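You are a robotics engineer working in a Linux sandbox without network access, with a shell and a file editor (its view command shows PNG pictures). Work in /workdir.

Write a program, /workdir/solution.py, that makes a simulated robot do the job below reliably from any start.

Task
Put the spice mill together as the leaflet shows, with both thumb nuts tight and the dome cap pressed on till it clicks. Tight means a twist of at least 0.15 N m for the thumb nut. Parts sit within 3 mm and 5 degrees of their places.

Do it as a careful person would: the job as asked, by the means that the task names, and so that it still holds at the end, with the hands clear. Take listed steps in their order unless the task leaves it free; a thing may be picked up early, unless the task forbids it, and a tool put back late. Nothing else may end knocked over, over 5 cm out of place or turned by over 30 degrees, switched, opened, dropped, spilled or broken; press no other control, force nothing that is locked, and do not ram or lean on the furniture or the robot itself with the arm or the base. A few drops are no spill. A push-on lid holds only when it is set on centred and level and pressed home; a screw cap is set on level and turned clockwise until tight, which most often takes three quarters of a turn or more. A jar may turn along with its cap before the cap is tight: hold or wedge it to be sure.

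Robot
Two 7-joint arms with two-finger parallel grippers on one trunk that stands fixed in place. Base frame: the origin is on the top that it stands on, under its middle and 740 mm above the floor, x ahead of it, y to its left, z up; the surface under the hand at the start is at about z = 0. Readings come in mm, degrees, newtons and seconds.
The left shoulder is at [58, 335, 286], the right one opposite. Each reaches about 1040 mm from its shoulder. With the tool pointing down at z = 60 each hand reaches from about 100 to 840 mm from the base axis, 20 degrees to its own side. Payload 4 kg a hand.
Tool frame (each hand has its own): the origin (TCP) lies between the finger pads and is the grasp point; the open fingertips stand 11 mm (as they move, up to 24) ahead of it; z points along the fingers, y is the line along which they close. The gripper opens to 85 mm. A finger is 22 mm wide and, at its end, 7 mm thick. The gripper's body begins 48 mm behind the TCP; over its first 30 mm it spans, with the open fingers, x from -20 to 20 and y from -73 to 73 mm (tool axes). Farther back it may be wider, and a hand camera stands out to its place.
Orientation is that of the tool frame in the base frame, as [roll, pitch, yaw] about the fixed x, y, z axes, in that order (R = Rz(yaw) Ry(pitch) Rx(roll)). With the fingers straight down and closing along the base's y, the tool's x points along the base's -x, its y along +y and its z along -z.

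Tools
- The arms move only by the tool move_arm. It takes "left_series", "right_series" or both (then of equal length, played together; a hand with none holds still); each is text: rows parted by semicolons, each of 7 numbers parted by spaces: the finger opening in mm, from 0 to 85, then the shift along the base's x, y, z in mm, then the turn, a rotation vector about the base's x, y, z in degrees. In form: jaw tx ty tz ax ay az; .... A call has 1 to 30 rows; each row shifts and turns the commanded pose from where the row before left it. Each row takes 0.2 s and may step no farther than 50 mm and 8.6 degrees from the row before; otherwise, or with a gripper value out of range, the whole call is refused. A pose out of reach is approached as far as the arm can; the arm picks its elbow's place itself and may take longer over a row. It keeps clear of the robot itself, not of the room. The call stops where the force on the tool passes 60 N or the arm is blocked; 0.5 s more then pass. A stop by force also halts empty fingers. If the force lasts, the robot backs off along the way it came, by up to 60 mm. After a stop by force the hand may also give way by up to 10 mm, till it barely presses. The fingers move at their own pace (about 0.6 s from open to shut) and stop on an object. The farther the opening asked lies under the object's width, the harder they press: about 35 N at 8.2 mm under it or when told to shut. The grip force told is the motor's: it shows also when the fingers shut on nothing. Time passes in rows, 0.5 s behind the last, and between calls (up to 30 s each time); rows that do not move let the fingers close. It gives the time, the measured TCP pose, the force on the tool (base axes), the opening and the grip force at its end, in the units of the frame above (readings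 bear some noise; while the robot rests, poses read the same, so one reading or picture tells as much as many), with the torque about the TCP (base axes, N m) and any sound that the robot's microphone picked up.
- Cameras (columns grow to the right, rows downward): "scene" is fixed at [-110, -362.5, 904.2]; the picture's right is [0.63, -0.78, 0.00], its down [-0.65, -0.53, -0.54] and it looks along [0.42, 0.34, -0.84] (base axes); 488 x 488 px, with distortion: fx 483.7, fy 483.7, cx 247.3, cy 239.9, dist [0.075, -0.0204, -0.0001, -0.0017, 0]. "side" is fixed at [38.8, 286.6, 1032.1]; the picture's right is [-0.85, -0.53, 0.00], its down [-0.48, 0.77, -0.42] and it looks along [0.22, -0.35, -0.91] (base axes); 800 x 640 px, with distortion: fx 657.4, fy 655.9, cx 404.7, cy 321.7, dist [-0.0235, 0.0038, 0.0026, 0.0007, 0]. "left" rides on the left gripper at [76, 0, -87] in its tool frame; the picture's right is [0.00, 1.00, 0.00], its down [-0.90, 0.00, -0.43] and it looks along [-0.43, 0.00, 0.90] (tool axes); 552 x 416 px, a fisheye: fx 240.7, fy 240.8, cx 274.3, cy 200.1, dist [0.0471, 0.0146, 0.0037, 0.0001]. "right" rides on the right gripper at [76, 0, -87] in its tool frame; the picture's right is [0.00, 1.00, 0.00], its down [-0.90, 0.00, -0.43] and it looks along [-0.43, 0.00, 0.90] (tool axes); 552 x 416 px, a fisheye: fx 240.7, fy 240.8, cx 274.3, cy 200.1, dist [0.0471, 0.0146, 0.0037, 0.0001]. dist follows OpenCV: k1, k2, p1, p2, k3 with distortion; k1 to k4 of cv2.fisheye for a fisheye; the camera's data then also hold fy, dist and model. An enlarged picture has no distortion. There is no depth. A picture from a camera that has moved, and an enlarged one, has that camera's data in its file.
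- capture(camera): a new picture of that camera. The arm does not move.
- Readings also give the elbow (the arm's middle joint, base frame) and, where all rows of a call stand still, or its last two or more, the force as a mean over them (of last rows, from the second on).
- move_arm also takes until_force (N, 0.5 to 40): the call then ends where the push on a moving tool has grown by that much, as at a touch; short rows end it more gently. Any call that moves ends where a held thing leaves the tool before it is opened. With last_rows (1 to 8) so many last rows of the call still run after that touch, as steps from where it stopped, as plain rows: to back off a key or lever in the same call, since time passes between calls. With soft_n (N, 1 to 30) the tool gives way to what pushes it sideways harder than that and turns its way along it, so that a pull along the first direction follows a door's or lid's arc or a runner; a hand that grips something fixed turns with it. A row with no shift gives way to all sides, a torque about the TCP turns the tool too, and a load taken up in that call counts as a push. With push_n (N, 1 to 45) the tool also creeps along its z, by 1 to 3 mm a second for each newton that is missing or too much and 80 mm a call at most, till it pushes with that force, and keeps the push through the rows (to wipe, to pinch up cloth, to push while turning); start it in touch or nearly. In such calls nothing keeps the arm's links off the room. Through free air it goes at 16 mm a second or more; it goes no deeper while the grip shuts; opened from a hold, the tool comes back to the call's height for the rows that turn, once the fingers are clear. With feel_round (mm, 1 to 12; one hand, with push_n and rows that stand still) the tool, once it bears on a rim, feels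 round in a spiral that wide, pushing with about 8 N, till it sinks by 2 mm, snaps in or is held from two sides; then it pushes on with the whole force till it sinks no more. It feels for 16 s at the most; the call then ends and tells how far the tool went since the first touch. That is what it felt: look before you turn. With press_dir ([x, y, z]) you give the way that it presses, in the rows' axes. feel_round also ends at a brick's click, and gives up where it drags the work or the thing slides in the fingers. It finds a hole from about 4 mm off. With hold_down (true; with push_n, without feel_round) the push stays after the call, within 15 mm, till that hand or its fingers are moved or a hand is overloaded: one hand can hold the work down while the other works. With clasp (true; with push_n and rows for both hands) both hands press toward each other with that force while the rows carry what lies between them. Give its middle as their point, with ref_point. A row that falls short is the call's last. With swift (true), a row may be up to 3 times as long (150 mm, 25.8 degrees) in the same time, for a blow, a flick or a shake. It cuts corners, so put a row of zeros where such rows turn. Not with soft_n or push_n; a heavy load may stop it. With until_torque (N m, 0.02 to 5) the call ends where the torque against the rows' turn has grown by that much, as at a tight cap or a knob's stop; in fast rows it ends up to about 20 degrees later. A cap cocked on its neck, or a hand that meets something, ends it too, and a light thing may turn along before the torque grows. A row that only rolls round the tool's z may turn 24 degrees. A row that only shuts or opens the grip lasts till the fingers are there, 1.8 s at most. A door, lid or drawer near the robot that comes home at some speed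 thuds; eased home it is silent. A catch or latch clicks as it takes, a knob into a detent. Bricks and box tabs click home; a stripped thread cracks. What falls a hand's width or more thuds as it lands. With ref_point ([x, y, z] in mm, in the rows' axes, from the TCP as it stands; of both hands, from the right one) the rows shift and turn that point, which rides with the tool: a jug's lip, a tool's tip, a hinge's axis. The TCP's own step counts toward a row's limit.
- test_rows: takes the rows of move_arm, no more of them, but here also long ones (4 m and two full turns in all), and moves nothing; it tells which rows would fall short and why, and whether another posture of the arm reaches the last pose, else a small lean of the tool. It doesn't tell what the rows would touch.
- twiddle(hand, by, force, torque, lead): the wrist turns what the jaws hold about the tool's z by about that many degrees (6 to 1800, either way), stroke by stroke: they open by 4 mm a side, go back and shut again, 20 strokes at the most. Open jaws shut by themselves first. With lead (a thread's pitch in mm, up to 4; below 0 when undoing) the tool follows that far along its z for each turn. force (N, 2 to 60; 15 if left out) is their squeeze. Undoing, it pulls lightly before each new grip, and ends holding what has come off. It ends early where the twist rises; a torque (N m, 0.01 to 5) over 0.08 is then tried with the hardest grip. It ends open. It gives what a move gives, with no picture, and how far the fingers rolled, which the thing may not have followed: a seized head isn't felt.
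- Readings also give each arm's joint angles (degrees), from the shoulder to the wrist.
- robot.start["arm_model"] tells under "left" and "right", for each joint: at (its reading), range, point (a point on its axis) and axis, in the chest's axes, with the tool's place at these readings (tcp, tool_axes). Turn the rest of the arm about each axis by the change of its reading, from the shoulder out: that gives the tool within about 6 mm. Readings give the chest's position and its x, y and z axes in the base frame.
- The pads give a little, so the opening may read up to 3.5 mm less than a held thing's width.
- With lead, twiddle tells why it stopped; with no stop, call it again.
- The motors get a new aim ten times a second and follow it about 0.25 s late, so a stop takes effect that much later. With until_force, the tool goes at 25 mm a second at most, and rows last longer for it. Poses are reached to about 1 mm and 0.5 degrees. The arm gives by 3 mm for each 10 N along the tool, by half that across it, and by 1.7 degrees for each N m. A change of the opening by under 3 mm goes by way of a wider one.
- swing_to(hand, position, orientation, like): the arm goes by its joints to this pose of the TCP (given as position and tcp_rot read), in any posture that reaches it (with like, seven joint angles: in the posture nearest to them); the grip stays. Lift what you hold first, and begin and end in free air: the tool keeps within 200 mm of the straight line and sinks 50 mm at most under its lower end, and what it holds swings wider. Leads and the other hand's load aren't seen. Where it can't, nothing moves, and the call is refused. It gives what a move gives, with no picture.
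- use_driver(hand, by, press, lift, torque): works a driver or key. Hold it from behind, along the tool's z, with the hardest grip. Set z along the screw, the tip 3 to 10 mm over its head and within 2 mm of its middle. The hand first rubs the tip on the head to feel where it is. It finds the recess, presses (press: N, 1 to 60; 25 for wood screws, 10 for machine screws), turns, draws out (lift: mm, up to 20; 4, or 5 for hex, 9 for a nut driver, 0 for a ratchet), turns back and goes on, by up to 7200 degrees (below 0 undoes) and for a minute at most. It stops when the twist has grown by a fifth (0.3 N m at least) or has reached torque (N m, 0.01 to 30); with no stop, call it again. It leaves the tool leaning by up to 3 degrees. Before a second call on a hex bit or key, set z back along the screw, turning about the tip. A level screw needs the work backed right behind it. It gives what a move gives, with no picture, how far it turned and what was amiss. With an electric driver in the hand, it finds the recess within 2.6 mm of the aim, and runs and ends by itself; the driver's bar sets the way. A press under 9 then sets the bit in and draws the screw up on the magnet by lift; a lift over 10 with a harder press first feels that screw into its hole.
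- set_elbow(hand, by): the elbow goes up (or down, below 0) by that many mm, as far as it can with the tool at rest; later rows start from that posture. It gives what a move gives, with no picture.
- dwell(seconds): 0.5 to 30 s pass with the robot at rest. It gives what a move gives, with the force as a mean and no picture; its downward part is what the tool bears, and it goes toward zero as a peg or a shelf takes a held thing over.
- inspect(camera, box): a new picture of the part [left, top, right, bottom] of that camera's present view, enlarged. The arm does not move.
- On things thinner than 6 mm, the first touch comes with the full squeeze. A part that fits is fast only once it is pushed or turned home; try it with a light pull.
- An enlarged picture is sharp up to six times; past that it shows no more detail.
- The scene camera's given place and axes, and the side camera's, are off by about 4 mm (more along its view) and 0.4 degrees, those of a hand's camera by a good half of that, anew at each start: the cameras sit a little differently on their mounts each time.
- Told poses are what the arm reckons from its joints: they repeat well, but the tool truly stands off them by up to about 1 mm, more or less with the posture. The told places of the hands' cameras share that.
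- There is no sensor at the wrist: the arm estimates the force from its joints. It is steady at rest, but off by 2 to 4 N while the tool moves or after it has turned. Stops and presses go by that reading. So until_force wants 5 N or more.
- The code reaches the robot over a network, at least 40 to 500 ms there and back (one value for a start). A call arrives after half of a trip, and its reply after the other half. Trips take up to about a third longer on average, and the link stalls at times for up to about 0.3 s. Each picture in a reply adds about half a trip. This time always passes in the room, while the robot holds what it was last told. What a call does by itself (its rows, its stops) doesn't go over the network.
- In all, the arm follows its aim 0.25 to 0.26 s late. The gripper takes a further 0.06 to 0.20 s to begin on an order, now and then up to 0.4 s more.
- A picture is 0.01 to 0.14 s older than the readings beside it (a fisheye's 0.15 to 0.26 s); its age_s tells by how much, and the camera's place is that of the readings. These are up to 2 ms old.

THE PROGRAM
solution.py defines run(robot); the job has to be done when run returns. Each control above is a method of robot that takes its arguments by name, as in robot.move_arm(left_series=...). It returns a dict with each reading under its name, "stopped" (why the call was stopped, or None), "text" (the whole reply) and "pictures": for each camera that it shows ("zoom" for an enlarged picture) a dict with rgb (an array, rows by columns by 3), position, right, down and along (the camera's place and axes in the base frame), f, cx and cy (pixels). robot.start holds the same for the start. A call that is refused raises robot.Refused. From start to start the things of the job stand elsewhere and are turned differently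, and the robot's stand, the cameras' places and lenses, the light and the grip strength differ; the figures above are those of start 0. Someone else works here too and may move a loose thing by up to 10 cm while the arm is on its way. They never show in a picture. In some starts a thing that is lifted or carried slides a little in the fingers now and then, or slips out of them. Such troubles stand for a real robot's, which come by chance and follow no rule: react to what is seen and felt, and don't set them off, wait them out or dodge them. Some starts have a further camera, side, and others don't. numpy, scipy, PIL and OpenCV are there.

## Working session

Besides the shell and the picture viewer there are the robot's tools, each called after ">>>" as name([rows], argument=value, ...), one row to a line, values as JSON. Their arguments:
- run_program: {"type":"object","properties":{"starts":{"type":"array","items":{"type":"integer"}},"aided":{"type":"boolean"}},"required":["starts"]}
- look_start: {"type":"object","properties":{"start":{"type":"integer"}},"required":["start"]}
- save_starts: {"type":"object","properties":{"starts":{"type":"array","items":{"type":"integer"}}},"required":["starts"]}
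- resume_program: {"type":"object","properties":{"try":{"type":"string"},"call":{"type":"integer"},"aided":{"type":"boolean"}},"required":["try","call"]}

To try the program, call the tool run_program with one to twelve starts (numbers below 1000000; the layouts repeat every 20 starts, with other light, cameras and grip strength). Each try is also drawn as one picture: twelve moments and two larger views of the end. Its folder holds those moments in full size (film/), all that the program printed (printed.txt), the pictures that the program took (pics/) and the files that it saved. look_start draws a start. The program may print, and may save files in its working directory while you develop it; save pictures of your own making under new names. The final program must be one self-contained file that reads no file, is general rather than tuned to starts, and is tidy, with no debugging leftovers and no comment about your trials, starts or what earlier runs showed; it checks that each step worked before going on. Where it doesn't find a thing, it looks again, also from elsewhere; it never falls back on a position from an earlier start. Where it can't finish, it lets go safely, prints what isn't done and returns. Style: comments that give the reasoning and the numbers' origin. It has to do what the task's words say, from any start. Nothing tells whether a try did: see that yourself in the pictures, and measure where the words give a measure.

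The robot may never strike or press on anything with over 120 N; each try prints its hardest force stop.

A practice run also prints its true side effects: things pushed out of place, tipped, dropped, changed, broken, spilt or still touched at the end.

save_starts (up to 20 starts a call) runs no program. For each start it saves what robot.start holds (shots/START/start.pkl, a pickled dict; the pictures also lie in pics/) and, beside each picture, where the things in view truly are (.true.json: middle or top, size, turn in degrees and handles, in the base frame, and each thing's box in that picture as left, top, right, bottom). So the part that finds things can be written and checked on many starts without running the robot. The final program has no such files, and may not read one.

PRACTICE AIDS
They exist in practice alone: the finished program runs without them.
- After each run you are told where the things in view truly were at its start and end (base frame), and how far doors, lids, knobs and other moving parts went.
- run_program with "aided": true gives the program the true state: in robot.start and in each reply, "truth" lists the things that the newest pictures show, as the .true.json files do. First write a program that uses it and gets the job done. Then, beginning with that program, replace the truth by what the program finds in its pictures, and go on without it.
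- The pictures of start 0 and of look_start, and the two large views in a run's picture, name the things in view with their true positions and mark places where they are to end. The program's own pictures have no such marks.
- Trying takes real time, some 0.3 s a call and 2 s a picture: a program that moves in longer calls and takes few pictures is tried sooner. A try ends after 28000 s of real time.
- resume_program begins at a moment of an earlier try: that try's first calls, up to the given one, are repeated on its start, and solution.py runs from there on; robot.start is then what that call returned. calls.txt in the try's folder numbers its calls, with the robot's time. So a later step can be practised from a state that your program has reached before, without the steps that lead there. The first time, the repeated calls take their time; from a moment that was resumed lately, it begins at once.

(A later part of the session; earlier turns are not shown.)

```bash
cd /workdir; cat src/50_arm.py src/60_room.py
```

```text
# ----------------------------------------------------------------------------
# One arm: its kinematics, its moves and its camera.
# ----------------------------------------------------------------------------

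WRIST_TO_TCP = 309.5
SPANS = (262, 718)  # the elbow's range puts the wrist 245 to 735 mm from the shoulder
TALLEST = 175.0  # mm; no loose thing stands higher than the finished mill
CRUISE = TALLEST + 35  # the TCP's height for an empty hand on its way
TOUCH = 6.0  # N; the force estimate is off by up to 4 N while the arm moves


class Setback(Exception):
    """Something didn't go as planned; the step is begun again from what can be seen."""


def downward(x, y, z, yaw=0.0):
    """The tool pointing straight down, its camera side toward `yaw`."""
    return shift(x, y, z) @ turn(z=yaw) @ turn(x=180)


def yaw_of(tools):
    """The `yaw` of tool poses, once they are leant back to point straight down."""
    return np.degrees(np.arctan2(tools[..., 1, 0] + tools[..., 0, 1], tools[..., 0, 0] - tools[..., 1, 1]))


class Link:
    """The robot's controls. The job takes some 500 calls; after three times as many it is given up."""

    def __init__(self, robot):
        self.robot, self.calls_left = robot, 1500

    def __call__(self, control, **arguments):
        self.calls_left -= 1
        if self.calls_left < 0:
            raise Setback("it takes too long")
        try:
            return getattr(self.robot, control)(**arguments)
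        except self.robot.Refused as refusal:
            raise Setback(f"{control} was refused: {refusal}") from refusal


class Arm:
    def __init__(self, link, side, last_seen):
        self.link, self.side, self.last_seen, start = link, side, last_seen, link.robot.start
        model = start["arm_model"][side]
        chest = pose(start["chest position"], np.array(start["chest axes"]).T)
        self.joint_points = apply(chest, model["point"])
        self.joint_axes = unit(np.array(model["axis"]) @ chest[:3, :3].T)
        self.joint_zero, self.limits = np.array(model["at"]), np.array(model["range"])
        self.tool_zero = chest @ pose(model["tcp"], Rotation.from_matrix(np.array(model["tool_axes"]).T).as_matrix())
        self.heard_click = self.cornered = False
        self.read(start)
        self.aim, self.jaw = self.tool.copy(), self.opening
        self.lens = start["pictures"][side]
        self.mount = inverse(self.tool) @ camera_pose(self.lens)
        self.table_tone = None
        self.load = None
        self.shoulder = np.r_[self.joint_points[0, :2], chest[2, 3]]
        self.sense = np.sign(self.joint_axes[0, 2])  # the two arms' roll joints count opposite ways
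        self.set_home(370, 0, 330)

    def set_home(self, ahead, aside, height):
        """Home is where the arm waits: ahead of the shoulder, with the elbow up and every roll joint in mid range."""
        azimuth = heading((ahead, aside))
        self.home = downward(self.shoulder[0] + ahead, self.shoulder[1] + aside, height, azimuth)
        self.home_joints = self.follow(np.array([self.sense * azimuth, 10, 0, 90, 0, 80, 0]), self.home)

    def read(self, reply):
        self.tool = pose(reply[self.side + "_position"],
                         Rotation.from_euler("xyz", reply[self.side + "_tcp_rot"], degrees=True).as_matrix())
        self.joints = np.array(reply[self.side + "_joint angles"])
        self.width = reply[self.side + "_grip_width"]
        self.opening = int(np.clip(round(self.width), 0, OPEN))

    def call(self, control, **arguments):
        reply = self.link(control, **arguments)
        self.read(reply)
        self.heard_click |= "snap" in reply["text"]
        return reply

    def forward(self, joints):
        """The tool's pose, and a point and an axis for each joint."""
        R, t, points, axes = np.eye(3), np.zeros(3), np.empty((7, 3)), np.empty((7, 3))
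        for k, angle in enumerate(joints - self.joint_zero):
            points[k], axes[k] = R @ self.joint_points[k] + t, R @ self.joint_axes[k]
            Q = rotation(axes[k] * angle)
            R, t = Q @ R, Q @ (t - points[k]) + points[k]
        return pose(t, R) @ self.tool_zero, points, axes

    def follow(self, joints, target):
        """The joints at a nearby pose. Like the robot's own controller, this takes the least joint motion."""
        for _ in range(8):
            tool, points, axes = self.forward(joints)
            move, spin = step_between(tool, target)
            if norm(move) < 1 and norm(spin) < 0.3:
                return joints
            jacobian = np.vstack([np.cross(axes, tool[:3, 3] - points).T / 1000, axes.T])
            error = np.r_[move / 1000, np.radians(spin)]
            joints = joints + np.degrees(jacobian.T @ np.linalg.solve(jacobian @ jacobian.T + 1e-6 * np.eye(6), error))
        return None

    def links(self, joints):
        """Points along the upper arm, the forearm and the hand."""
        tool, points, _ = self.forward(joints)
        knots = [self.shoulder, points[3], apply(tool, -WRIST_TO_TCP * Z), apply(tool, -120 * Z)]
        return np.vstack([np.linspace(a, b, 8) for a, b in zip(knots, knots[1:])])

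    def span(self, tools):
        """From the shoulder to the wrist, for an array of tool poses."""
        return tools[..., :3, 3] - WRIST_TO_TCP * tools[..., :3, 2] - self.shoulder

    def strain(self, tools):
        """A cost for an array of tool poses: small for an easy posture, infinite for one out of reach."""
        span = self.span(tools)
        length = norm(span, axis=-1)
        tilt = np.degrees(np.arccos(np.clip(-tools[..., 2, 2], -1, 1)))
        roll = np.abs(wrap(yaw_of(tools) - np.degrees(np.arctan2(span[..., 1], span[..., 0]))))
        cost = (tilt / 12) ** 2 + (roll / 80) ** 2 + ((length - 480) / 190) ** 4
        return np.where((length > SPANS[0]) & (length < SPANS[1] - 15) & (tilt < 58) & (roll < 150), cost, np.inf)

    def move(self, *targets, jaw=None, speed=160, rest=0, **options):
        """Go straight from target to target at `speed` mm a second. True if a stop that was asked for ended it."""
        self.jaw = self.jaw if jaw is None else jaw
        poses = [self.aim]
        for target in targets or [self.aim]:
            poses += poses_between(poses[-1], target, speed * 0.2, 8.4)
        poses += poses[-1:] * rest
        for k in range(0, len(poses) - 1, 30):
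            some = poses[k:k + 31]
            rows = [np.r_[self.jaw, np.concatenate(step_between(a, b))] for a, b in zip(some, some[1:])]
            series = "; ".join(" ".join(f"{value:.3f}" for value in row) for row in rows)
            reply = self.call("move_arm", **{self.side + "_series": series}, **options)
            stopped, self.cornered = reply["stopped"], "out of reach" in reply["text"]
            self.aim = self.tool.copy() if stopped or self.cornered else some[-1]
            if self.load and self.width < max(1.5, self.load.width - 7):
                name, self.load = self.load.name, None
                self.last_seen[name] = self.tool[:3, 3] * (1, 1, 0)
                raise Setback(f"the {name} slipped out of the fingers")
            if stopped and "as was asked" in stopped:
                return True
            if stopped or self.cornered:
                raise Setback(f"the {self.side} arm didn't get there: {stopped or 'out of reach'}")
        return False

    def creep(self, target, jaw=None):
        """Go to a pose in free air, feeling the way in case something has been put there."""
        if self.move(target, jaw=jaw, speed=40, rest=1, until_force=2 * TOUCH):
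            raise Setback(f"the {self.side} hand met something on its way")

    def swings_home(self):
        """Go home by the joints if there is a way, which also undoes the twist that the elbow gathers."""
        with contextlib.suppress(Setback):
            self.call("swing_to", hand=self.side, position=self.home[:3, 3].tolist(),
                      orientation=[180, 0, float(yaw_of(self.home))], like=self.home_joints.tolist())
        is_home = norm(self.tool - self.home) < 5
        self.aim = (self.home if is_home else self.tool).copy()
        return is_home

    def twiddle(self, degrees, **options):
        """Turn what is between the fingers clockwise. Gives how far they went till the torque came, if it did."""
        reply = self.call("twiddle", hand=self.side, by=degrees, **options)
        self.aim, self.jaw = self.tool.copy(), self.opening
        return reply["fingers rolled"] if "rose to the torque" in reply["text"] else np.inf

    def zoom(self, points):
        """An enlarged picture that holds the points. Under 92 pixels a box shows no more detail."""
        pixels = project(self.lens, self.tool @ self.mount, points)
        size = np.array(np.shape(self.lens["rgb"])[1::-1])
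        half = min(max(np.ptp(pixels, axis=0).max() / 2, 46), size.min() / 2)
        middle = np.clip((pixels.min(0) + pixels.max(0)) / 2, half, size - half)
        box = [int(round(v)) for v in (*(middle - half), *(middle + half))]
        return self.link("inspect", camera=self.side, box=box)["pictures"]["zoom"]

    def calibrate(self):
        """The camera sits some millimetres off its told place; the finger pads in its view tell by how much."""
        sights = []
        for opening, strips in PAD_STRIPS.items():
            self.move(jaw=opening, rest=3)
            sights.append((View(self.zoom(apply(self.tool, 1.3 * strips.hull)), self.mount), strips))
        T, found = np.eye(4), 0.0
        for start in (shift(x, y) for x in (0, -3, 3) for y in (0, -2.5, 2.5)):
            T, found = max((T, found), fit(sights, start, self.mount, [3, 3, 4, 0.3, 0.3, 0.3], 3), key=second)
        self.mount = inverse(fit(sights, T, self.mount, [9, 9, 9, 0.6, 0.6, 0.6], 1)[0]) @ self.mount


# ----------------------------------------------------------------------------
# The table: what is known to be where, and how to get about between it.
# ----------------------------------------------------------------------------

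WHEREVER_THE_BOX_IS = Shape([Lathe([(170, 0), (170, TALLEST)])], spacing=8)  # once it has been moved by up to 10 cm


class Thing:
    """A part and its pose: in the base frame when loose, in the box's when fitted, in the tool's when held."""

    def __init__(self, name, T, width=None):
        self.name, self.shape, self.pose, self.width = name, SHAPES[name], T, width

    @property
    def middle(self):
        return apply(self.pose, self.shape.centre)

    def covers(self, point):
        """Whether the point lies within the thing's outline, seen from above."""
        sides = ConvexHull(apply(self.pose, self.shape.hull)[:, :2]).equations
        return (sides @ (point[0], point[1], 1)).max() < 0


class Room:
    def __init__(self, robot):
        self.link, self.last_seen, self.failed_picks = Link(robot), {}, []
        self.arms = [Arm(self.link, side, self.last_seen) for side in ("left", "right")]
        self.fixtures = [(TRUNK, np.eye(4))] + [(COLUMN, shift(*arm.shoulder[:2])) for arm in self.arms]
        self.table = np.array([(-200.0, -800.0), (900.0, 800.0)])  # two corners; walls stand behind it and to its left
        self.leaflet, self.loose, self.fitted = None, [], []
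        self.front_known = self.box_moved = False

    def known(self, name):
        return next((thing for thing in self.loose if thing.name == name), None)

    def on_mill(self, name, x=0.0):
        return next((thing for thing in self.fitted if thing.name == name and abs(thing.pose[0, 3] - x) < 9), None)

    @property
    def box(self):
        return self.known("box")

    def other(self, arm):
        return self.arms[arm is self.arms[0]]

    def bodies(self, without=()):
        bodies = self.fixtures + [(thing.shape, thing.pose) for thing in self.loose if thing not in without]
        return bodies + [(thing.shape, self.box.pose @ thing.pose) for thing in self.fitted
                         if self.box and thing not in without]

    def screens(self, arm, without=()):
        """All that may stand in the way of that arm's camera."""
        screens = self.bodies(without) + [(hand_shape(a.opening), a.tool) for a in self.arms]
        if arm.load and arm.load not in without:
            screens.append((arm.load.shape, arm.tool @ arm.load.pose))
        return screens

    def look(self, arm, points, without=()):
        return View(arm.zoom(points), arm.tool @ arm.mount, self.screens(arm, without), arm.table_tone)


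class Space:
    """What one arm has to keep clear of, while the other one waits at home."""

    def __init__(self, room, arm, without=()):
        other = room.other(arm)
        self.arm, self.walls, self.other_links = arm, room.table[1], other.links(other.home_joints)
        self.columns = [arm.shoulder[:2], other.shoulder[:2]]
        bodies = room.bodies(without) + [(hand_shape(OPEN), other.home)]
        if room.box_moved:
            bodies.append((WHEREVER_THE_BOX_IS, room.box.pose))
        self.cloud = np.vstack([apply(T, shape.cloud) for shape, T in bodies])

    def gap(self, shape, T):
        """The distance (up to 30 mm) from a body to the nearest thing other than the table."""
        near = self.cloud[((self.cloud - apply(T, shape.centre)) ** 2).sum(1) < (shape.radius + 30) ** 2]
        near = apply(inverse(T), near)
        near = near[((near > shape.low - 30) & (near < shape.high + 30)).all(1)]
        to_wall = (self.walls - apply(T, shape.hull)[:, :2].max(0)).min()
        return min(30, to_wall, shape.distance(near).min() if len(near) else 30)

    def is_free(self, tool, opening, load, margin):
        """Whether the hand and its load keep that margin to everything, the table included."""
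        bodies = [(hand_shape(round(opening)), tool)] + ([(load.shape, tool @ load.pose)] if load else [])
        return all(min(apply(T, shape.hull)[:, 2].min(), self.gap(shape, T)) >= margin for shape, T in bodies)

    def walk(self, joints, poses):
        """The joints after going through the poses, or None if a joint, a wall or the other arm is in the way."""
        arm = self.arm
        for a, b in zip([arm.forward(joints)[0]] + poses, poses):
            for T in poses_between(a, b, 45, 12):
                joints = arm.follow(joints, T)
                if joints is None or (joints < arm.limits[:, 0] + 2).any() or (joints > arm.limits[:, 1] - 2).any():
                    return None
                links = arm.links(joints)  # they are up to 115 mm thick, and the robot keeps them 20 mm apart
                if (links[:, :2] > self.walls - 75).any() or cdist(links, self.other_links).min() < 135:
                    return None
        return joints

    def reaches(self, tool, opening):
        """Whether the arm gets there from home, coming down from above."""
        arm = self.arm
        if cdist(apply(tool, hand_shape(opening).hull)[:, :2], self.columns).min() < 70:
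            return False  # the robot keeps its hands some 20 mm off the arms' columns
        way = self.sweep(arm.home_joints, arm.home, tool, max(tool[2, 3] + 20, CRUISE), 60)
        return self.walk(arm.home_joints, way + [tool]) is not None

    def sweep(self, joints, start, end, level, step):
        """Tool poses that sweep round the arm's column, at that level if in reach, without winding up the wrist."""
        arm = self.arm

        def polar(T, near_roll):
            out, yaw = T[:3, 3] - arm.shoulder, yaw_of(T)
            lean = rotation_vector(T @ inverse(downward(0, 0, 0, yaw)))
            yaw = heading(arm.span(T)) + near_roll + wrap(yaw - heading(arm.span(T)) - near_roll)
            return np.r_[norm(out[:2]), heading(out), yaw, lean]

        a, b = polar(start, arm.sense * joints[6]), polar(end, 0)
        length = max(math.hypot(b[0] - a[0], math.radians(b[1] - a[1]) * max(a[0], b[0])), 2 * norm(b[2:] - a[2:]))
        poses = []
        for radius, azimuth, yaw, *lean in np.linspace(a, b, math.ceil(length / step) + 2):
            T = pose(arm.shoulder + radius * rotation(azimuth * Z) @ X) @ turn(*lean) @ downward(0, 0, 0, yaw)
            span = arm.span(T)
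            low, high = T[2, 3] - span[2] + np.sqrt(np.maximum(np.square(SPANS) - span[:2] @ span[:2], 0))
            T[2, 3] = min(max(level, low) if norm(span[:2]) < SPANS[0] else level, high)
            poses.append(T)
        return poses

    def route(self, joints, start, end, opening, load=None):
        """The sweep from start to end, lifted over whatever stands between."""
        # A part is carried no higher than it must be; an empty hand stays above all that may have been moved.
        level, step, poses = max(min(start[2, 3], end[2, 3]), 0 if load else CRUISE), 16, []
        for T in self.sweep(joints, start, end, level, step):
            lifted = (shift(z=up) @ T for up in [*range(0, 420 - int(T[2, 3]), 10), *range(-10, -100, -10)])
            poses.append(next((U for U in lifted if self.is_free(U, opening, load, 18)), T))
        heights, along = np.array([T[2, 3] for T in poses]), step * np.arange(len(poses))
        heights[[0, -1]] = np.maximum(heights[[0, -1]], (start[2, 3], end[2, 3]))
        ramped = (heights - np.maximum(np.abs(along[:, None] - along) - step, 0)).max(1)
        return [shift(z=z - T[2, 3]) @ T for z, T in zip(ramped, poses)] + [end]

    def vantage(self, tool, thing, opening, load):
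        """A free pose, turned like `tool` if that can be, with the camera as straight over the thing as it can be.

        Seen from straight above and with the same turn of the hand, errors of height and of the mount drop out.
        """
        level = downward(0, 0, 0, yaw_of(tool))
        points = thinned(apply(thing.pose, thing.shape.cloud), 40)
        for axes, aside, back, up in itertools.product((level, tool), (0, 110, -110), (0, 35, 70), (200, 235, 270, 310)):
            eye = thing.middle + level[:3, :3] @ (back, aside, -up)
            T = pose(eye - axes[:3, :3] @ self.arm.mount[:3, 3], axes)
            sight = apply(inverse(T @ self.arm.mount), thing.middle)
            in_view = -0.7 < sight[1] / sight[2] < 0 < sight[2]  # between the picture's top and the fingertips
            if load:
                to_load = inverse(T @ load.pose)
                in_view &= load.shape.hides(apply(to_load, points), apply(to_load, eye)).mean() < 0.3
            if in_view and self.arm.strain(T) < np.inf and self.is_free(T, opening, load, 20) and self.reaches(T, opening):
                return T
        return tool @ shift(z=-110)


def go(room, arm, target, jaw=None):
    """Take a hand, with what it holds, to a pose in free air. The other arm is sent home first."""
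    go_home(room, room.other(arm))
    space, opening = Space(room, arm), max(arm.opening, jaw or 0)
    straight = poses_between(arm.aim, target, 10, 5)
    if (len(straight) < 18 and space.walk(arm.joints, [target]) is not None
            and all(space.is_free(T, jaw or arm.opening, arm.load, 6) for T in straight[:-1])):
        arm.creep(target, jaw)
        return
    poses = space.route(arm.joints, arm.aim, target, opening, arm.load)
    if space.walk(arm.joints, poses) is None:
        go_home(room, arm)
        poses = space.route(arm.joints, arm.aim, target, opening, arm.load)
        if space.walk(arm.joints, poses) is None:
            raise Setback(f"the {arm.side} arm has no way there")
    bottom = lowest(arm.load.shape, target @ arm.load.pose) if arm.load else lowest(hand_shape(0), target)
    wary = np.clip(TALLEST - bottom, 0, max(poses[-2][2, 3] - target[2, 3], 0))
    arm.move(*poses[:-2:2], poses[-2], shift(z=wary) @ target, jaw=jaw, rest=int(wary == 0))
    if wary:
        arm.creep(target)


def go_home(room, arm):
    if norm(arm.aim - arm.home) < 0.01:
        return
    space = Space(room, arm)
    poses = space.route(arm.joints, arm.aim, arm.home, arm.opening, arm.load)
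    if space.walk(arm.joints, poses) is None:
        arm.move(shift(z=max(0, CRUISE + 60 - arm.aim[2, 3])) @ arm.aim)  # a swing may sink by 50 mm
        if arm.swings_home():
            return
        poses = space.route(arm.joints, arm.aim, arm.home, arm.opening, arm.load)
    arm.move(*poses[:-1:2], arm.home)
    if np.abs(arm.joints - arm.home_joints).max() > 6:
        arm.swings_home()


def hover_over(room, spot, height, yaws=range(0, 360, 30)):
    """Bring a hand, and so its camera, over a spot: the one that holds something, else the one with the easier way."""
    options = []
    for arm, yaw, up in itertools.product([arm for arm in room.arms if arm.load] or room.arms, yaws, (0, 70)):
        T = downward(spot[0], spot[1], height + up, yaw)
        options.append((arm.strain(T) + norm(T - arm.aim) / 200 + up / 20, arm, T))
    spaces = {arm: Space(room, arm) for arm in room.arms}
    for cost, arm, T in sorted(options, key=first):
        opening = arm.opening if arm.load else OPEN
        if cost < np.inf and spaces[arm].is_free(T, opening, arm.load, 20) and spaces[arm].reaches(T, opening):
            try:
                go(room, arm, T, jaw=None if arm.load else OPEN)
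                return arm
            except Setback:
                break
    return None
```

```bash
cd /workdir; cat src/80_plan.py
```

```text
# ----------------------------------------------------------------------------
# Planning: where to grip a part, and where the hand has room to put it.
# ----------------------------------------------------------------------------

SPARE = 10  # mm by which the fingers open wider than the part
PUSH = 45  # mm by which a part that can't be gripped is slid along: room for a finger and its knuckle

# Where parts are held: a point between the pads, the line of closing, the width, and how far past the point the
# fingertips reach. A part's first hold keeps the fingertips just clear of the mill when the part is on its seat.
HOLDS = {
    "box": [((0, y, 55.5), Y, 28, 2) for y in (34, -34)],
    "drawer": [((0, -29.5, 24), X, 58, 9), ((0, 13, 20), X, 54, 9), ((0, 50.5, 26), Y, 4, 6)],
    "ring": [((0, 0, 14), Y, 44, 5), ((0, 10, 10), Z, 20, 4)],
    "spindle": [((0, 0, z), Y, 8, 12) for z in (78, 55, 42)],
    "hopper": [((0, 0, 39), Y, 58, 6), ((0, 17, 22.5), Z, 45, 4)],
    "bridge": [((0, 0, 4.5), Y, 18, 3.3), ((0, 3, 4.5), Z, 9, 4), ((30, 0, 4.5), Y, 18, 3.3)],
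    "nut": [((0, 0, 9), Y, 23, 5), ((0, 0, 7), Z, 14, 5)],
    "collar": [((0, 0, 14), Y, 18, 8), ((0, 0, 11), Z, 22, 4)],
    "crank": [((34, 0, 4.5), Y, 16, 3.3), ((63.5, 0, 29), X, 23, 5), ((63.5, 0, 29), Y, 23, 5)],
    "cap": [((0, 0, 6), Y, 18, 4.8), ((0, 0, 8.5), Z, 17, 4)],
}
Grip = collections.namedtuple("Grip", "cost width tool for_fitting")
Plan = collections.namedtuple("Plan", "cost arm grip tool")


@functools.cache
def grips(name):
    """All grips of a part, with the tool's pose in the part's frame. Leaning and shallow ones serve fallen parts."""
    found = []
    for rank, (point, axis, width, depth) in enumerate(HOLDS[name]):
        # Grips that differ only by a turn about a round part's axis count as one.
        sides = (1, -1) if name in PERIOD or axis is Z else (1,)
        pitches = range(-180, 180, 10) if name in PERIOD or axis is not Z else (0,)
        for side, pitch, reach, aside in itertools.product(sides, pitches, (depth, 1.5), (0, -5, 5)):
            y, z = side * axis, rotation(pitch * axis) @ (-Y if axis is Z else -Z)
            tool = pose(point, np.c_[np.cross(y, z), y, z]) @ shift(aside, 0, reach - fingertip(width))
            if hand_shape(width + SPARE).distance(apply(inverse(tool), SHAPES[name].cloud)).min() > 1:
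                cost = 2 * rank + 3 * (reach < depth) + 3 * bool(aside)
                # The spindle can't be stood up on the table, so it is fitted in whatever grip it was picked up.
                for_fitting = name == "spindle" or cost == pitch == 0
                looks_away = tool[:2, 0] @ point[:2] > 10  # the camera is on the side away from the end that is fitted
                found.append(Grip(cost + 5 * looks_away, width, tool, for_fitting))
    return found


def alike(name, T):
    """All poses in which a part at T looks the same. Those of a leaning round part include ones with y level."""
    if name not in PERIOD and not is_upright(T):
        T = T @ turn(z=heading(T[2]))
    flips = [np.eye(4)] + [turn_about(SHAPES[name].centre, (180, 0, 0))] * (name in ALIKE_UPSIDE_DOWN)
    return np.array([T @ turn(z=yaw) @ flip for yaw in range(0, 360, PERIOD.get(name, 15)) for flip in flips])


def easiest(space, tools, width, limit=np.inf):
    """Of an array of tool poses, the (cost, pose) with the easiest posture and the most room on the way down."""
    costs = space.arm.strain(tools) + np.where(lowest(hand_shape(width), tools) > 0.9, 0, np.inf)
    best = (np.inf, None)
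    for k in np.argsort(costs):
        if costs[k] >= min(best[0], limit):
            break
        gaps = np.array([space.gap(hand_shape(width + SPARE), shift(z=up) @ tools[k]) for up in (0, 12, 35, 60)])
        cost = costs[k] + ((np.maximum(10 - gaps, 0) / 4) ** 2).sum()
        if gaps.min() > 0.5 and cost < min(best[0], limit) and space.reaches(tools[k], width + SPARE):
            best = (cost, tools[k])
    return best


def plan_pick(room, thing, sequel):
    """The best way to take a thing, or None; `sequel(space, grip)` is the cost of what is to be done with it."""
    poses, options = alike(thing.name, thing.pose), []
    for space in (Space(room, arm, [thing]) for arm in room.arms):
        for grip in grips(thing.name):
            tools = poses @ grip.tool
            tools = tools[(np.abs(tools[:, 2, 1]) < 0.3) & (lowest(hand_shape(grip.width), tools) > 0.9)]
            # What has failed on a thing that still lies there isn't tried again.
            for failed in room.failed_picks:
                tools = tools[(norm(tools[:, :3, 3] - failed[:3, 3], axis=1) > 8) | (tools[:, :3, 0] @ failed[:3, 0] < 0.9)]
            if len(tools):
                options.append((grip.cost + space.arm.strain(tools).min(), space, grip, tools))
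    best = Plan(np.inf, None, None, None)
    for least, space, grip, tools in sorted(options, key=first):
        if least < best.cost and least + (later := sequel(space, grip)) < best.cost:
            cost, tool = easiest(space, tools, grip.width, best.cost - grip.cost - later)
            best = min(best, Plan(grip.cost + later + cost, space.arm, grip, tool), key=first)
    return best if best.arm else None


def plan_push(room, thing):
    """A stroke of the shut fingers that slides a thing into the open: (arm, first tool pose, shift), or None."""
    spaces, hand = [Space(room, arm, [thing]) for arm in room.arms], hand_shape(0)
    points, strokes = apply(thing.pose, thing.shape.cloud), []
    for angle in range(0, 360, 15):
        way = rotation(angle * Z) @ X
        gaps = [spaces[0].gap(thing.shape, pose(far * way) @ thing.pose) for far in np.linspace(0, PUSH, 6)]
        if min(gaps) > min(gaps[0], 1) - 3:  # it may graze what it lies against
            strokes.append((norm(thing.middle[:2] + PUSH * way[:2] - LOOKOUTS[0]) / 4 - gaps[-1], angle, way))
    for _, angle, way in sorted(strokes, key=first):
        frame = shift(*thing.middle[:2], points[:, 2].min()) @ turn(z=angle)
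        along, across, _ = apply(inverse(frame), points).T
        options = []
        for back, aside, roll, pitch, yaw in itertools.product(
                (16, 36), (0, -6, 6), (0, -20, 20, -40, 40), (0, -20, 20, -40), range(0, 360, 90)):
            T = frame @ shift(along[np.abs(across) < 18].min() - back, aside) @ turn(roll, pitch)
            T = T @ downward(0, 0, fingertip(0), yaw)
            T = shift(z=frame[2, 3] + 2 - lowest(hand, T)) @ T
            options += [(space.arm.strain(T) + back / 10 + abs(aside), space, T, PUSH + back - 9) for space in spaces]
        for cost, space, T, length in sorted(options, key=first):
            if (cost < np.inf and hand.distance(apply(inverse(T), points)).min() > 2
                    and all(space.gap(hand, pose(far * way) @ T) > 1 for far in np.linspace(0, length, 5))
                    and all(easiest(space, (pose(far * way) @ T)[None], 0)[0] < np.inf for far in (0, length))):
                return space.arm, T, length * way
    return None


def landing(name, grip_tool, width):
    """The (cost, tool pose) for leaving a held part at the origin, as near to upright as the grip allows.

    A part falls onto its base by itself from a lean of 20 degrees, the flat bridge from 45.
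    """
    best = (np.inf, None)
    for lean in [(0, 0, 0)] * (name != "spindle") + RESTS[name]:
        for T in alike(name, resting(name, lean)):
            fingers = (T @ grip_tool)[:3, 2]
            tilt = angle_between(fingers, -Z)
            left = np.clip(tilt - 35, 0, 45 if name == "bridge" else 20)
            if tilt - left < 56:
                T = turn(*(left * unit(np.cross(fingers, -Z)))) @ T
                T = shift(z=-lowest(SHAPES[name], T)) @ T
                drop = max(0, 1.1 - lowest(hand_shape(width), T @ grip_tool))
                cost = norm(lean) / 1.5 + ((tilt - left) / 15) ** 2 + left / 5 + drop ** 2 / 4
                best = min(best, (cost, shift(z=drop) @ T @ grip_tool), key=first)
    return best


def free_spots(space, near, radius):
    """Spots in easy reach of both arms for a part of that radius, the roomiest and nearest first."""
    spots = np.mgrid[200:470:30, -270:280:30, 0:1].reshape(3, -1).T
    spots = spots[cdist(spots[:, :2], space.columns).min(1) > 220]
    spare = cdist(spots[:, :2], space.cloud[space.cloud[:, 2] < 160, :2]).min(1) - radius
    order = np.argsort(norm(spots[:, :2] - near[:2], axis=1) / 10 - np.minimum(spare, 75))
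    return spots[order[spare[order] > 8]]


# The room in front of the box that the drawer and the hand pass through.
DRAWER_WAY = Shape([Block(47, (-166, -56), (2, 45)), Block(68, (-170, -40), (45, 200))], spacing=8)
# Before it goes in, the drawer stands on the table, 3.5 mm short of the plinth.
DRAWER_READY = shift(y=-112)


def drawer_can_enter(spaces, box_pose, margin):
    tools = box_pose @ DRAWER_READY @ np.array([grip.tool for grip in grips("drawer") if grip.for_fitting])
    return (spaces[0].gap(DRAWER_WAY, box_pose) > margin
            and any(easiest(space, tools, HOLDS["drawer"][0][2])[0] < np.inf for space in spaces))


def box_moves(room):
    """Poses to which the box can be slid so that the drawer can enter, the smallest move first."""
    box = room.box
    around_box = Space(room, room.arms[0], [box])
    spaces = [Space(room, arm, [box, room.known("drawer")]) for arm in room.arms]
    berth = min(3, around_box.gap(box.shape, box.pose) - 0.5)  # something may lean on it to begin with
    moves = itertools.product(range(-150, 151, 15), range(-150, 151, 15), range(-96, 97, 8))
    for x, y, yaw in sorted(moves, key=lambda move: (math.hypot(*move[:2]) / 45) ** 4 + (move[2] / 26) ** 4):
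        T = shift(x, y) @ box.pose @ turn(z=yaw)
        if (spaces[0].gap(DRAWER_WAY, T) > 6 and around_box.gap(box.shape, T) > 12
                and all(around_box.gap(box.shape, step) > berth for step in poses_between(box.pose, T, 10, 8))
                and drawer_can_enter(spaces, T, 6)):
            yield T
```

```bash
cd /workdir; cat src/85_hands.py
```

```text
# ----------------------------------------------------------------------------
# Taking parts and putting them down.
# ----------------------------------------------------------------------------

# Of a thing that is where it was, 0.75 or more of the outline is found; of the pale drawer, 0.5.
STILL_THERE = 0.3


def forget(room, thing, why="isn't where it was"):
    """Have a thing looked for afresh."""
    if thing is room.box:
        room.box_moved = True
    else:
        room.loose.remove(thing)
        room.last_seen[thing.name] = thing.middle
    raise Setback(f"the {thing.name} {why}")


def framing(shape, T):
    return apply(T, shape.hull + 8 * unit(shape.hull - shape.centre))


def nudged(thing):
    return [turn_about(thing.middle, (0, 0, yaw)) @ thing.pose for yaw in (0, -5, 5, -10, 10)]


def look_down_at(room, arm, thing, tool):
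    """Correct a thing's pose by a picture from straight above, taken with the hand turned like `tool`."""
    opening = arm.opening if arm.load else OPEN
    go(room, arm, Space(room, arm).vantage(tool, thing, opening, arm.load), None if arm.load else OPEN)
    view = room.look(arm, around(thing.middle, thing.shape.radius + 14), [thing])
    score, T = recognise(view, thing.name, nudged(thing), 12)
    if score < (SURE if thing is room.box else LIKELY - 0.1):
        forget(room, thing)
    thing.pose = T
    return view


def look_again_at(room, arm, thing, earlier=None):
    """Correct a thing's pose by a picture from where the hand is. With an earlier view, its height comes out too."""
    view = room.look(arm, framing(thing.shape, thing.pose), [thing])
    if len(view.outline(thing.shape, thing.pose)) < 60:  # the hand hides it
        return
    if thing.name in room.last_seen and thing.shape.radius < 20:  # how a small part has fallen shows best aslant
        _, _, T = identify(view, [thing.name], thing.middle * (1, 1, 0) + lowest(thing.shape, thing.pose) * Z, 8, True)
        if abs(tilt_of(T) - tilt_of(thing.pose)) > 25 and likelihood(view, thing.shape, T) > LIKELY:
            thing.pose = T
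            raise Setback(f"the {thing.name} lies otherwise than it seemed from above")
    sights, spread = [(view, thing.shape)], play(thing.name, thing.pose)
    T, found = fit(sights, thing.pose, pose(thing.middle), spread, 4)
    for _, start in search(view, thing.shape, nudged(thing), 15)[:3] if found < 0.7 else []:
        elsewhere, more = fit(sights, start, pose(thing.middle), spread, 5)
        if more > found + 0.1:
            T, found = elsewhere, more
    if found < (0.55 if thing is room.box else STILL_THERE):  # half of a box that slid along still matches
        forget(room, thing)
    if earlier and norm(T - thing.pose) < 3:
        spread[2] = 2
        T, _ = fit(sights + [(earlier, thing.shape)], T, pose(thing.middle), spread, 1.5)
    thing.pose = T


def look_in_hand(room, arm):
    """Correct the pose of the held part: it may have slid down between the pads, or turned between them."""
    load, pads = arm.load, arm.tool @ shift(z=fingertip(arm.load.width) - 6)
    T = arm.tool @ load.pose
    view = room.look(arm, framing(load.shape, T), [load])
    deepest = apply(T, load.shape.hull)[:, 2].max() - lowest(hand_shape(load.width), arm.tool)
    fits = []
    for pitch, down in itertools.product((0, -9, 9, -18, 18), range(0, int(np.clip(deepest, 1, 40)), 4)):
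        start = shift(z=-down) @ pads @ turn(y=pitch) @ inverse(pads) @ T
        seen, found = fit([(view, load.shape)], start, pads, [1.2, 0.3, 3, 0.3, 5, 0.3], 3)
        fits.append((found - 0.08 * bool(down or pitch), seen))
        if found > (0.5 if load.name == "drawer" else 0.85):
            break
    found, seen = max(fits, key=first)
    if found < STILL_THERE:
        raise Setback(f"the {load.name} doesn't sit in the fingers as it should")
    load.pose = inverse(arm.tool) @ seen


def shuts_on(arm, width):
    arm.move(jaw=0, rest=1)
    return width - 4 < arm.width < width + 2


def grasp(room, thing, plan):
    """Look at a thing from above and from close by, then come down on it and shut the fingers."""
    arm, grip, relative = plan.arm, plan.grip, inverse(thing.pose) @ plan.tool
    room.failed_picks.append(plan.tool)
    view = look_down_at(room, arm, thing, plan.tool)
    top = apply(thing.pose, thing.shape.hull)[:, 2].max()
    go(room, arm, shift(z=top + 14 - lowest(hand_shape(grip.width), plan.tool)) @ thing.pose @ relative, grip.width + SPARE)
    look_again_at(room, arm, thing, view)
    tool = thing.pose @ relative
    arm.move(shift(z=arm.aim[2, 3] - tool[2, 3]) @ tool)
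    if arm.move(tool, speed=20, rest=1, until_force=1.5 * TOUCH) and arm.tool[2, 3] > tool[2, 3] + 2:
        forget(room, thing, "was in the fingers' way")
    if not shuts_on(arm, grip.width):
        forget(room, thing, "wasn't between the fingers")
    room.failed_picks.clear()
    return tool


def pick(room, thing, plan):
    arm, tool = plan.arm, grasp(room, thing, plan)
    room.loose.remove(thing)
    # The pads centre the part and square it up; along them, it stays where the hand's reading puts it.
    off = apply(inverse(arm.tool), tool[:3, 3]) * (1, 0, 1)
    arm.load = Thing(thing.name, pose(off) @ inverse(plan.grip.tool), plan.grip.width)
    arm.move(shift(z=35) @ arm.aim, speed=50)
    return arm


def let_go(arm, rise):
    arm.load = None
    arm.move(jaw=min(arm.opening + SPARE, OPEN), rest=1)
    arm.move(shift(z=rise) @ arm.aim, speed=60, rest=1)


def set_down(room, arm):
    """Leave the held part on a free spot. It is looked for afresh, since it may tip or roll."""
    load, space = arm.load, Space(room, arm)
    _, tool = landing(load.name, inverse(load.pose), load.width)
    if tool is None:
        tool = pose(axes=arm.aim)
        tool[2, 3] = max(-lowest(load.shape, tool @ load.pose), 2 - lowest(hand_shape(load.width), tool))
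    turned = np.array([turn(z=yaw) @ tool for yaw in range(0, 360, 15)])
    for spot in free_spots(space, arm.tool[:3, 3], load.shape.radius):
        _, tool = easiest(space, pose(spot) @ turned, load.width)
        if tool is not None:
            go(room, arm, shift(z=12) @ tool)
            arm.move(shift(z=0.5) @ tool, speed=10, rest=1, until_force=TOUCH)
            room.last_seen[load.name] = spot
            let_go(arm, 80)
            return
    raise Setback(f"there is no free spot for the {load.name}")


def push_into_open(room, thing):
    """For a part that can't be gripped where it lies. Pushed or not, it is then looked for afresh."""
    if plan := plan_push(room, thing):
        (arm, tool, stroke), before = plan, thing.middle
        look_down_at(room, arm, thing, tool)
        tool = shift(*(thing.middle - before)[:2]) @ tool
        go(room, arm, shift(z=60) @ tool, jaw=0)
        arm.creep(tool)
        arm.move(pose(stroke) @ tool, speed=20, rest=1, until_force=2 * TOUCH)
        arm.move(pose(-5 * unit(stroke)) @ arm.aim, pose(60 * Z - 5 * unit(stroke)) @ arm.aim, speed=60)
    forget(room, thing, "couldn't be gripped where it lay")


def lost_at_mill(room, name):
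    spot = room.last_seen.get(name)
    return room.box and spot is not None and norm((spot - room.box.middle)[:2]) < 130


def find(room, name):
    if room.box_moved:
        follow_box(room)
    if not room.known(name) and lost_at_mill(room, name):
        search_mill(room, name)
    if not room.known(name):
        survey(room, name, room.last_seen.get(name))
    if not room.known(name):
        if room.box:
            room.last_seen[name] = room.box.middle
        # It may have been taken for another part, so the next search begins with no small part known.
        room.loose = [thing for thing in room.loose if thing.shape.radius > 30]
        raise Setback(f"the {name} is nowhere to be seen")
    if room.box and not room.front_known:
        find_front(room)
    return room.known(name)


def take(room, name, seats):
    """Pick a part up so that it can go to one of the seats (poses in the box's frame).

    A part that has fallen over, or lies where the hand can only lean in, is first stood up on a free spot.
    """
    def fitting(space, grip):
        return easiest(space, room.box.pose @ seats @ grip.tool, grip.width)[0] if grip.for_fitting else np.inf

    for _ in range(5):
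        thing = find(room, name)
        find(room, "box")
        if plan := plan_pick(room, thing, fitting):
            return pick(room, thing, plan)
        if plan := plan_pick(room, thing, lambda space, grip: landing(name, grip.tool, grip.width)[0]):
            set_down(room, pick(room, thing, plan))
        else:
            room.failed_picks.clear()
            push_into_open(room, thing)
    raise Setback(f"the {name} can't be gripped so that it goes onto the mill")
```

```bash
cd /workdir; cat src/90_job.py
```

```text
# ----------------------------------------------------------------------------
# The job, in the leaflet's order.
# ----------------------------------------------------------------------------

# For each part that goes on from above, its heights in the box's frame when seated and when clear of the mill.
FITS = {
    "ring": (52, 66),
    "spindle": (47, 79),
    "hopper": (59.4, 162),
    "bridge": (104.5, 162),
    "nut": (119.5, 132),
    "collar": (114, 162),
    "crank": (137, 162),
    "cap": (147, 163),
}
DRAWER_SEAT = shift(0, -19.5, 12)
DRAWER_DEPTH = 78  # mm from DRAWER_READY; any further, and the fingers that hold the drawer's front would meet the box
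NUT_TIGHT_Z = 114
NUT_PITCH = 0.8
# N m. The wrist's estimate may be 0.15 too high, so a nut that feels snug gets a last, firm turn: there the pads slip.
SNUG, FIRM = 0.22, 0.45
SQUARE_PLAY = 7  # degrees either way, of the 5.7 mm square in the crank's hole; the free crank droops by as much
CAP_PUSH = 7  # mm past the seat; the arm gives 3 mm for 10 N, so this presses with about 20 N
# The fits have 0.4 to 0.6 mm of play, and friction leaves the arm as far off its aim. A part that catches is
# therefore tried again, at points 0.5 mm apart on a sunflower spiral.
TRIES = [0.3 * math.sqrt(max(k - 1, 0)) * rotation(137.5 * k * Z) @ X for k in range(24)]
ATTEMPTS = 10


def shows_seated(room, arm, name, seat):
    """Whether a picture from where the hand is shows the part within 3 mm and 5 degrees of its seat."""
    look_again_at(room, arm, room.box)
    part = Thing(name, room.box.pose @ seat)
    view = room.look(arm, around(part.middle, part.shape.radius + 10), [room.on_mill(name, seat[0, 3])])
    spread = [1, 4, 0, 0, 0, 2] if name == "drawer" else [1, 1, 4, 3, 3, 3]  # of the drawer only the front shows
    seen, found = fit([(view, part.shape)], part.pose, pose(part.middle, room.box.pose), spread, 4)
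    off, spin = Thing(name, seen).middle - part.middle, step_between(part.pose, seen)[1]
    return found > 0.7 and norm(off) < 3 and norm(spin) < 5


def is_seated(room, name, seat, arm=None):
    """Note a part down as fitted if it is seen on its seat: from where that arm is, or else from above the mill."""
    seen = False
    with contextlib.suppress(Setback):  # the box may have been pushed along; it is found again below
        seen = arm and shows_seated(room, arm, name, seat)
    if not seen:
        arm = hover_over(room, apply(find(room, "box").pose, seat[:3, 3] + (0, -45, 0)), CRUISE + 10)
        seen = arm and shows_seated(room, arm, name, seat)
    if seen:
        earlier = room.on_mill(name, seat[0, 3])
        room.fitted = [thing for thing in room.fitted if thing is not earlier] + [Thing(name, seat)]
    return seen


def square_yaw(room, arm):
    """How the spindle's square is turned in the box's frame, within 45 degrees of zero.

    Its outline alone looks the same for a turn either way, so it is looked at from two sides.
    """
    spindle = room.on_mill("spindle")
    T, views = room.box.pose @ spindle.pose, []
    top = apply(T, SQUARE.centre)
    for aside in (-30, 30):
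        go(room, arm, pose(top, arm.aim) @ shift(-50, aside, -52))
        views.append(room.look(arm, around(top, 14), [spindle]))
    fits = [fit([(view, SQUARE) for view in views], T @ turn(z=yaw), T, [1, 1, 1, 0, 0, 10], 1.2)
            for yaw in range(-45, 45, 15)]
    return wrap(heading((inverse(room.box.pose) @ max(fits, key=second)[0])[:3, 0]), 90)


def feel_onto(room, arm, seat):
    """Lower the held part till it bears on its seat. Where it catches higher up, lift it and try a little aside."""
    name = arm.load.name
    seated, _ = FITS[name]
    # The cap only goes halfway down its pin: eased further, it would click before it has levelled the drooping crank.
    aim, enough = (seated + 2.5, seated + 4.7) if name == "cap" else (seated - 3, seated + 2.2)

    def tool_at(height, aside):
        return room.box.pose @ pose(aside + (height - seated) * Z) @ seat @ inverse(arm.load.pose)

    def height():
        return seated + (inverse(room.box.pose) @ arm.tool @ arm.load.pose - seat)[2, 3]

    caught, k = np.inf, 0
    while k < len(TRIES):
        arm.move(tool_at(height(), TRIES[k]))
        arm.move(tool_at(aim, TRIES[k]), speed=6, rest=1, until_force=TOUCH)
        if height() < enough:
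            return
        k, caught = 1 if height() < caught - 4 else k + 1, min(caught, height())
        arm.move(shift(z=3.5) @ arm.aim, speed=20)
        if k % 4 == 1:
            look_in_hand(room, arm)
        if k % 12 == 1:
            look_again_at(room, arm, room.box)
    raise Setback(f"the {name} doesn't go onto its seat")


def put_on(room, name, x=0.0):
    """Fit a part from above."""
    seated, clear = FITS[name]
    seat = shift(x, 0, seated)
    settled = seat @ turn(y=SQUARE_PLAY * (name == "crank"))
    if lost_at_mill(room, name) and is_seated(room, name, settled):
        return
    arm = take(room, name, alike(name, seat))
    _, tool = easiest(Space(room, arm), room.box.pose @ alike(name, seat) @ inverse(arm.load.pose), arm.load.width)
    if tool is None:
        raise Setback(f"there is no room to fit the {name}")
    goal = inverse(room.box.pose) @ tool @ arm.load.pose
    view = look_down_at(room, arm, room.box, tool)
    look_in_hand(room, arm)
    yaw = square_yaw(room, arm) if name == "crank" else 0
    goal = goal @ turn(z=yaw)
    go(room, arm, shift(z=clear - seated) @ room.box.pose @ goal @ inverse(arm.load.pose))
    look_again_at(room, arm, room.box, view)
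    look_in_hand(room, arm)
    feel_onto(room, arm, goal)
    if name == "bridge":  # the crank's weight will lean the spindle its way, so the bridge takes up its play the other way
        arm.move(pose(room.box.pose[:3, :3] @ (-1, 0, 1.5)) @ arm.tool, rest=2)
    if name == "crank":  # the leaflet shows it along the bridge; going a little past that brings the spindle in line too
        start, past = shift(z=1.5) @ arm.aim, -yaw - math.copysign(SQUARE_PLAY, yaw)
        way = np.r_[np.linspace(0, past, 16), np.linspace(past, -yaw, 4)]
        arm.move(*[turn_about(room.box.pose[:3, 3], angle * Z) @ start for angle in way], rest=2)
    if name == "cap":
        arm.move(shift(z=-CAP_PUSH) @ room.box.pose @ goal @ inverse(arm.load.pose), speed=50, rest=3)
    room.last_seen[name] = room.box.middle
    let_go(arm, max(clear - seated, 25))
    if not is_seated(room, name, settled, arm) and not (name == "cap" and arm.heard_click):
        raise Setback(f"the {name} isn't on its seat")
    del room.last_seen[name]


def clear_front(room):
    """Slide the box a little if the drawer has no room to go in."""
    box, drawer = find(room, "box"), find(room, "drawer")
    if drawer_can_enter([Space(room, arm, [box, drawer]) for arm in room.arms], box.pose, 1):
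        return
    for T in itertools.islice(box_moves(room), 8):
        def sliding(space, grip):
            return easiest(space, T[None] @ grip.tool, grip.width)[0] if tilt_of(grip.tool) > 179 else np.inf

        if plan := plan_pick(room, box, sliding):
            arm = plan.arm
            grasp(room, box, plan)
            arm.move(shift(z=arm.aim[2, 3] + 0.5 - (T @ plan.grip.tool)[2, 3]) @ T @ plan.grip.tool, speed=30, rest=2)
            box.pose = T
            let_go(arm, 90)
            look_down_at(room, arm, box, arm.aim)
            return
    raise Setback("there is no room in front of the box")


def level_drawer(room, arm, grip):
    """Let the drawer stand on the table in front of the box, and grip it anew.

    With 2.3 mm of headroom it has to be level to under a degree. No picture tells that, but the table makes it so.
    """
    drawer, ready = arm.load, room.box.pose @ DRAWER_READY
    arm.move(ready @ inverse(drawer.pose), speed=10, rest=1, until_force=TOUCH)
    arm.load, room.last_seen["drawer"] = None, ready[:3, 3]
    arm.move(jaw=drawer.width + SPARE, rest=1)
    arm.move(ready @ grip, rest=2)
    if not shuts_on(arm, drawer.width):
        raise Setback("the drawer wasn't between the fingers")
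    arm.load, drawer.pose = drawer, inverse(shift(z=arm.tool[2, 3] - arm.aim[2, 3]) @ grip)


def drawer_slides_in(room, arm, height):
    """Slide the drawer in at that height. The light box gives way before a touch is felt, so it is watched instead."""
    def tool_at(depth):
        return room.box.pose @ shift(0, depth, height) @ DRAWER_READY @ inverse(arm.load.pose)

    arm.move(tool_at(0), speed=30)
    is_in = False
    try:
        for depth in (20, 48, DRAWER_DEPTH):
            before = room.box.pose
            stopped = arm.move(tool_at(depth), speed=15, rest=1, until_force=2 * TOUCH)
            look_again_at(room, arm, room.box)
            if stopped or (inverse(before) @ room.box.pose)[1, 3] > depth / 6:
                return False
        is_in = True
    finally:
        if arm.load and not is_in:
            arm.move(tool_at(0), speed=30)
    return True


def put_drawer_in(room):
    clear_front(room)
    arm, box = take(room, "drawer", DRAWER_READY[None]), room.box
    grip = min((grip.tool for grip in grips("drawer") if grip.for_fitting), key=lambda T: norm(inverse(T) - arm.load.pose))
    view = look_down_at(room, arm, box, box.pose @ DRAWER_READY @ grip)
    look_in_hand(room, arm)
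    go(room, arm, box.pose @ shift(z=18) @ DRAWER_READY @ inverse(arm.load.pose))
    look_again_at(room, arm, box, view)
    for height in (12.8, 12.1, 13.5, 11.5):  # the opening's floor is at 12 mm; the arm may be half a millimetre off
        level_drawer(room, arm, grip)
        if drawer_slides_in(room, arm, height):
            let_go(arm, 60)
            room.fitted.append(Thing("drawer", shift(0, DRAWER_DEPTH, 12) @ DRAWER_READY))
            return
    raise Setback("the drawer catches on the box")


def hand_for(room, tools, width):
    """The arm that takes one of the tool poses (in the box's frame) most easily, and that pose."""
    box = find(room, "box")
    cost, tool, arm = min(((*easiest(Space(room, arm), box.pose @ tools, width), arm) for arm in room.arms), key=first)
    if tool is None:
        raise Setback("neither hand has room at the mill")
    return arm, inverse(box.pose) @ tool


def push_drawer_home(room):
    # The side of the shut fingers, 11 mm from the TCP, meets the knob, which ends 52.5 mm before the drawer's origin.
    tools = np.array([DRAWER_SEAT @ downward(0, -88.5, 36, yaw) for yaw in (-90, 90)])
    arm, tool = hand_for(room, tools, 0)
    view = look_down_at(room, arm, room.box, room.box.pose @ tool)
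    go(room, arm, room.box.pose @ tool, jaw=0)
    look_again_at(room, arm, room.box, view)
    arm.move(room.box.pose @ shift(y=28) @ tool, speed=10, rest=1, until_force=2 * TOUCH)
    arm.move(room.box.pose @ tool, room.box.pose @ shift(z=70) @ tool, speed=60, rest=1)
    if not is_seated(room, "drawer", DRAWER_SEAT, arm):
        raise Setback("the drawer isn't home")


def tighten(room, x):
    width = HOLDS["nut"][0][2]
    # With the fingertips at 120 mm the pads cover the knurl all the way down, and the knuckles clear the spindle.
    tools = np.array([downward(x, 0, 120 + fingertip(width), yaw) for yaw in range(0, 360, 30)])
    arm, tool = hand_for(room, tools, width)
    view = look_down_at(room, arm, room.box, room.box.pose @ tool)
    for _ in range(5):  # a call makes about two and a half of the six turns
        go(room, arm, room.box.pose @ shift(z=25) @ tool, jaw=width + SPARE)
        look_again_at(room, arm, room.box, view)
        view = None
        if arm.move(room.box.pose @ shift(z=25) @ tool, room.box.pose @ tool, speed=20, rest=1, until_force=1.5 * TOUCH):
            raise Setback("the fingers met something beside the nut")
        tight = arm.twiddle(1800, torque=SNUG, lead=NUT_PITCH) < np.inf
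        if tight:
            arm.twiddle(25, torque=FIRM, lead=NUT_PITCH, force=60)
            tight = arm.twiddle(90, torque=SNUG, lead=NUT_PITCH, force=60) < 45
        arm.move(shift(z=25) @ arm.aim, jaw=width + SPARE, speed=60, rest=1)
        if tight and is_seated(room, "nut", shift(x, 0, NUT_TIGHT_Z), arm):
            return
    raise Setback("the nut doesn't come tight")


def press_cap(room):
    """If the cap hasn't clicked as it went on, press on it with the shut fingers."""
    if any(arm.heard_click for arm in room.arms):
        return
    top = FITS["cap"][0] + SHAPES["cap"].high[2] + fingertip(0)
    arm, tool = hand_for(room, np.array([downward(0, 0, top + 12, yaw) for yaw in range(0, 360, 30)]), 0)
    go(room, arm, room.box.pose @ tool, jaw=0)
    look_again_at(room, arm, room.box)
    arm.creep(room.box.pose @ shift(z=-7) @ tool)
    arm.move(room.box.pose @ shift(z=-12 - 1.5 * CAP_PUSH) @ tool, speed=50, rest=3)
    arm.move(shift(z=50) @ arm.aim, speed=60)
    if not arm.heard_click:
        raise Setback("the cap didn't click")


def get_ready(room):
    for arm in room.arms:
        arm.set_home(370, 0, 330)
        arm.move(shift(z=380 - arm.aim[2, 3]) @ arm.aim, pose(arm.home[:3, 3] + 50 * Z, arm.aim))
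    views = []
    for arm in room.arms:
        arm.swings_home()
        arm.calibrate()
    for arm, pitch in itertools.product(room.arms, (12, -20)):
        arm.move(arm.home @ turn(y=pitch), rest=2)
        views.append(wide_view(room, arm))
    find_furniture(room, views)
    for arm in room.arms:  # from now on each waits high up and swung outward, as far as the wall allows
        arm.set_home(330, min(120 * np.sign(arm.shoulder[1]), room.table[1, 1] - 115 - arm.shoulder[1]), 410)


def stand_back(room):
    for arm in room.arms:
        go_home(room, arm)


STEPS = [
    ("get ready", get_ready),
    ("look over the table", survey),
    ("put the drawer in", put_drawer_in),
    ("push the drawer home", push_drawer_home),
    ("fit the grinding ring", put_on, "ring"),
    ("fit the spindle", put_on, "spindle"),
    ("fit the hopper", put_on, "hopper"),
    ("fit the bridge", put_on, "bridge"),
    ("put the first thumb nut on", put_on, "nut", -POST_X),
    ("tighten the first thumb nut", tighten, -POST_X),
    ("put the second thumb nut on", put_on, "nut", POST_X),
    ("tighten the second thumb nut", tighten, POST_X),
    ("fit the collar", put_on, "collar"),
    ("fit the crank", put_on, "crank"),
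    ("put the dome cap on", put_on, "cap"),
    ("press the dome cap home", press_cap),
]


def recover(room):
    """After a setback: hands up and empty."""
    for arm in room.arms:
        if arm.cornered:  # toward the middle of the table is away from the robot's body and from the end of its reach
            arm.creep(pose(25 * unit(np.r_[LOOKOUTS[0] - arm.aim[:2, 3], 0])) @ arm.aim)
        if arm.aim[2, 3] < CRUISE:
            if not arm.load:
                arm.move(jaw=min(arm.opening + 4, OPEN))
            arm.move(shift(z=CRUISE + 10 - arm.aim[2, 3]) @ arm.aim, speed=50)
        if arm.load:
            set_down(room, arm)


def manages(room, words, step, *arguments):
    for attempt in range(ATTEMPTS):
        try:
            if attempt:
                recover(room)
            step(room, *arguments)
            return True
        except (Setback, ValueError, IndexError) as setback:  # the latter two: a picture with nothing to measure
            print(f"Trying to {words}: {setback}.")
    return False


def do_steps(room, steps):
    left = list(itertools.dropwhile(lambda step: manages(room, *step), steps))
    room.link.calls_left = 100  # enough to let go and stand back
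    if left:
        manages(room, "let go", recover)
    manages(room, "stand back", stand_back)
    print("Not done: " + ", ".join(words for words, *_ in left) if left else "The mill is put together.")


def run(robot):
    do_steps(Room(robot), STEPS)
```

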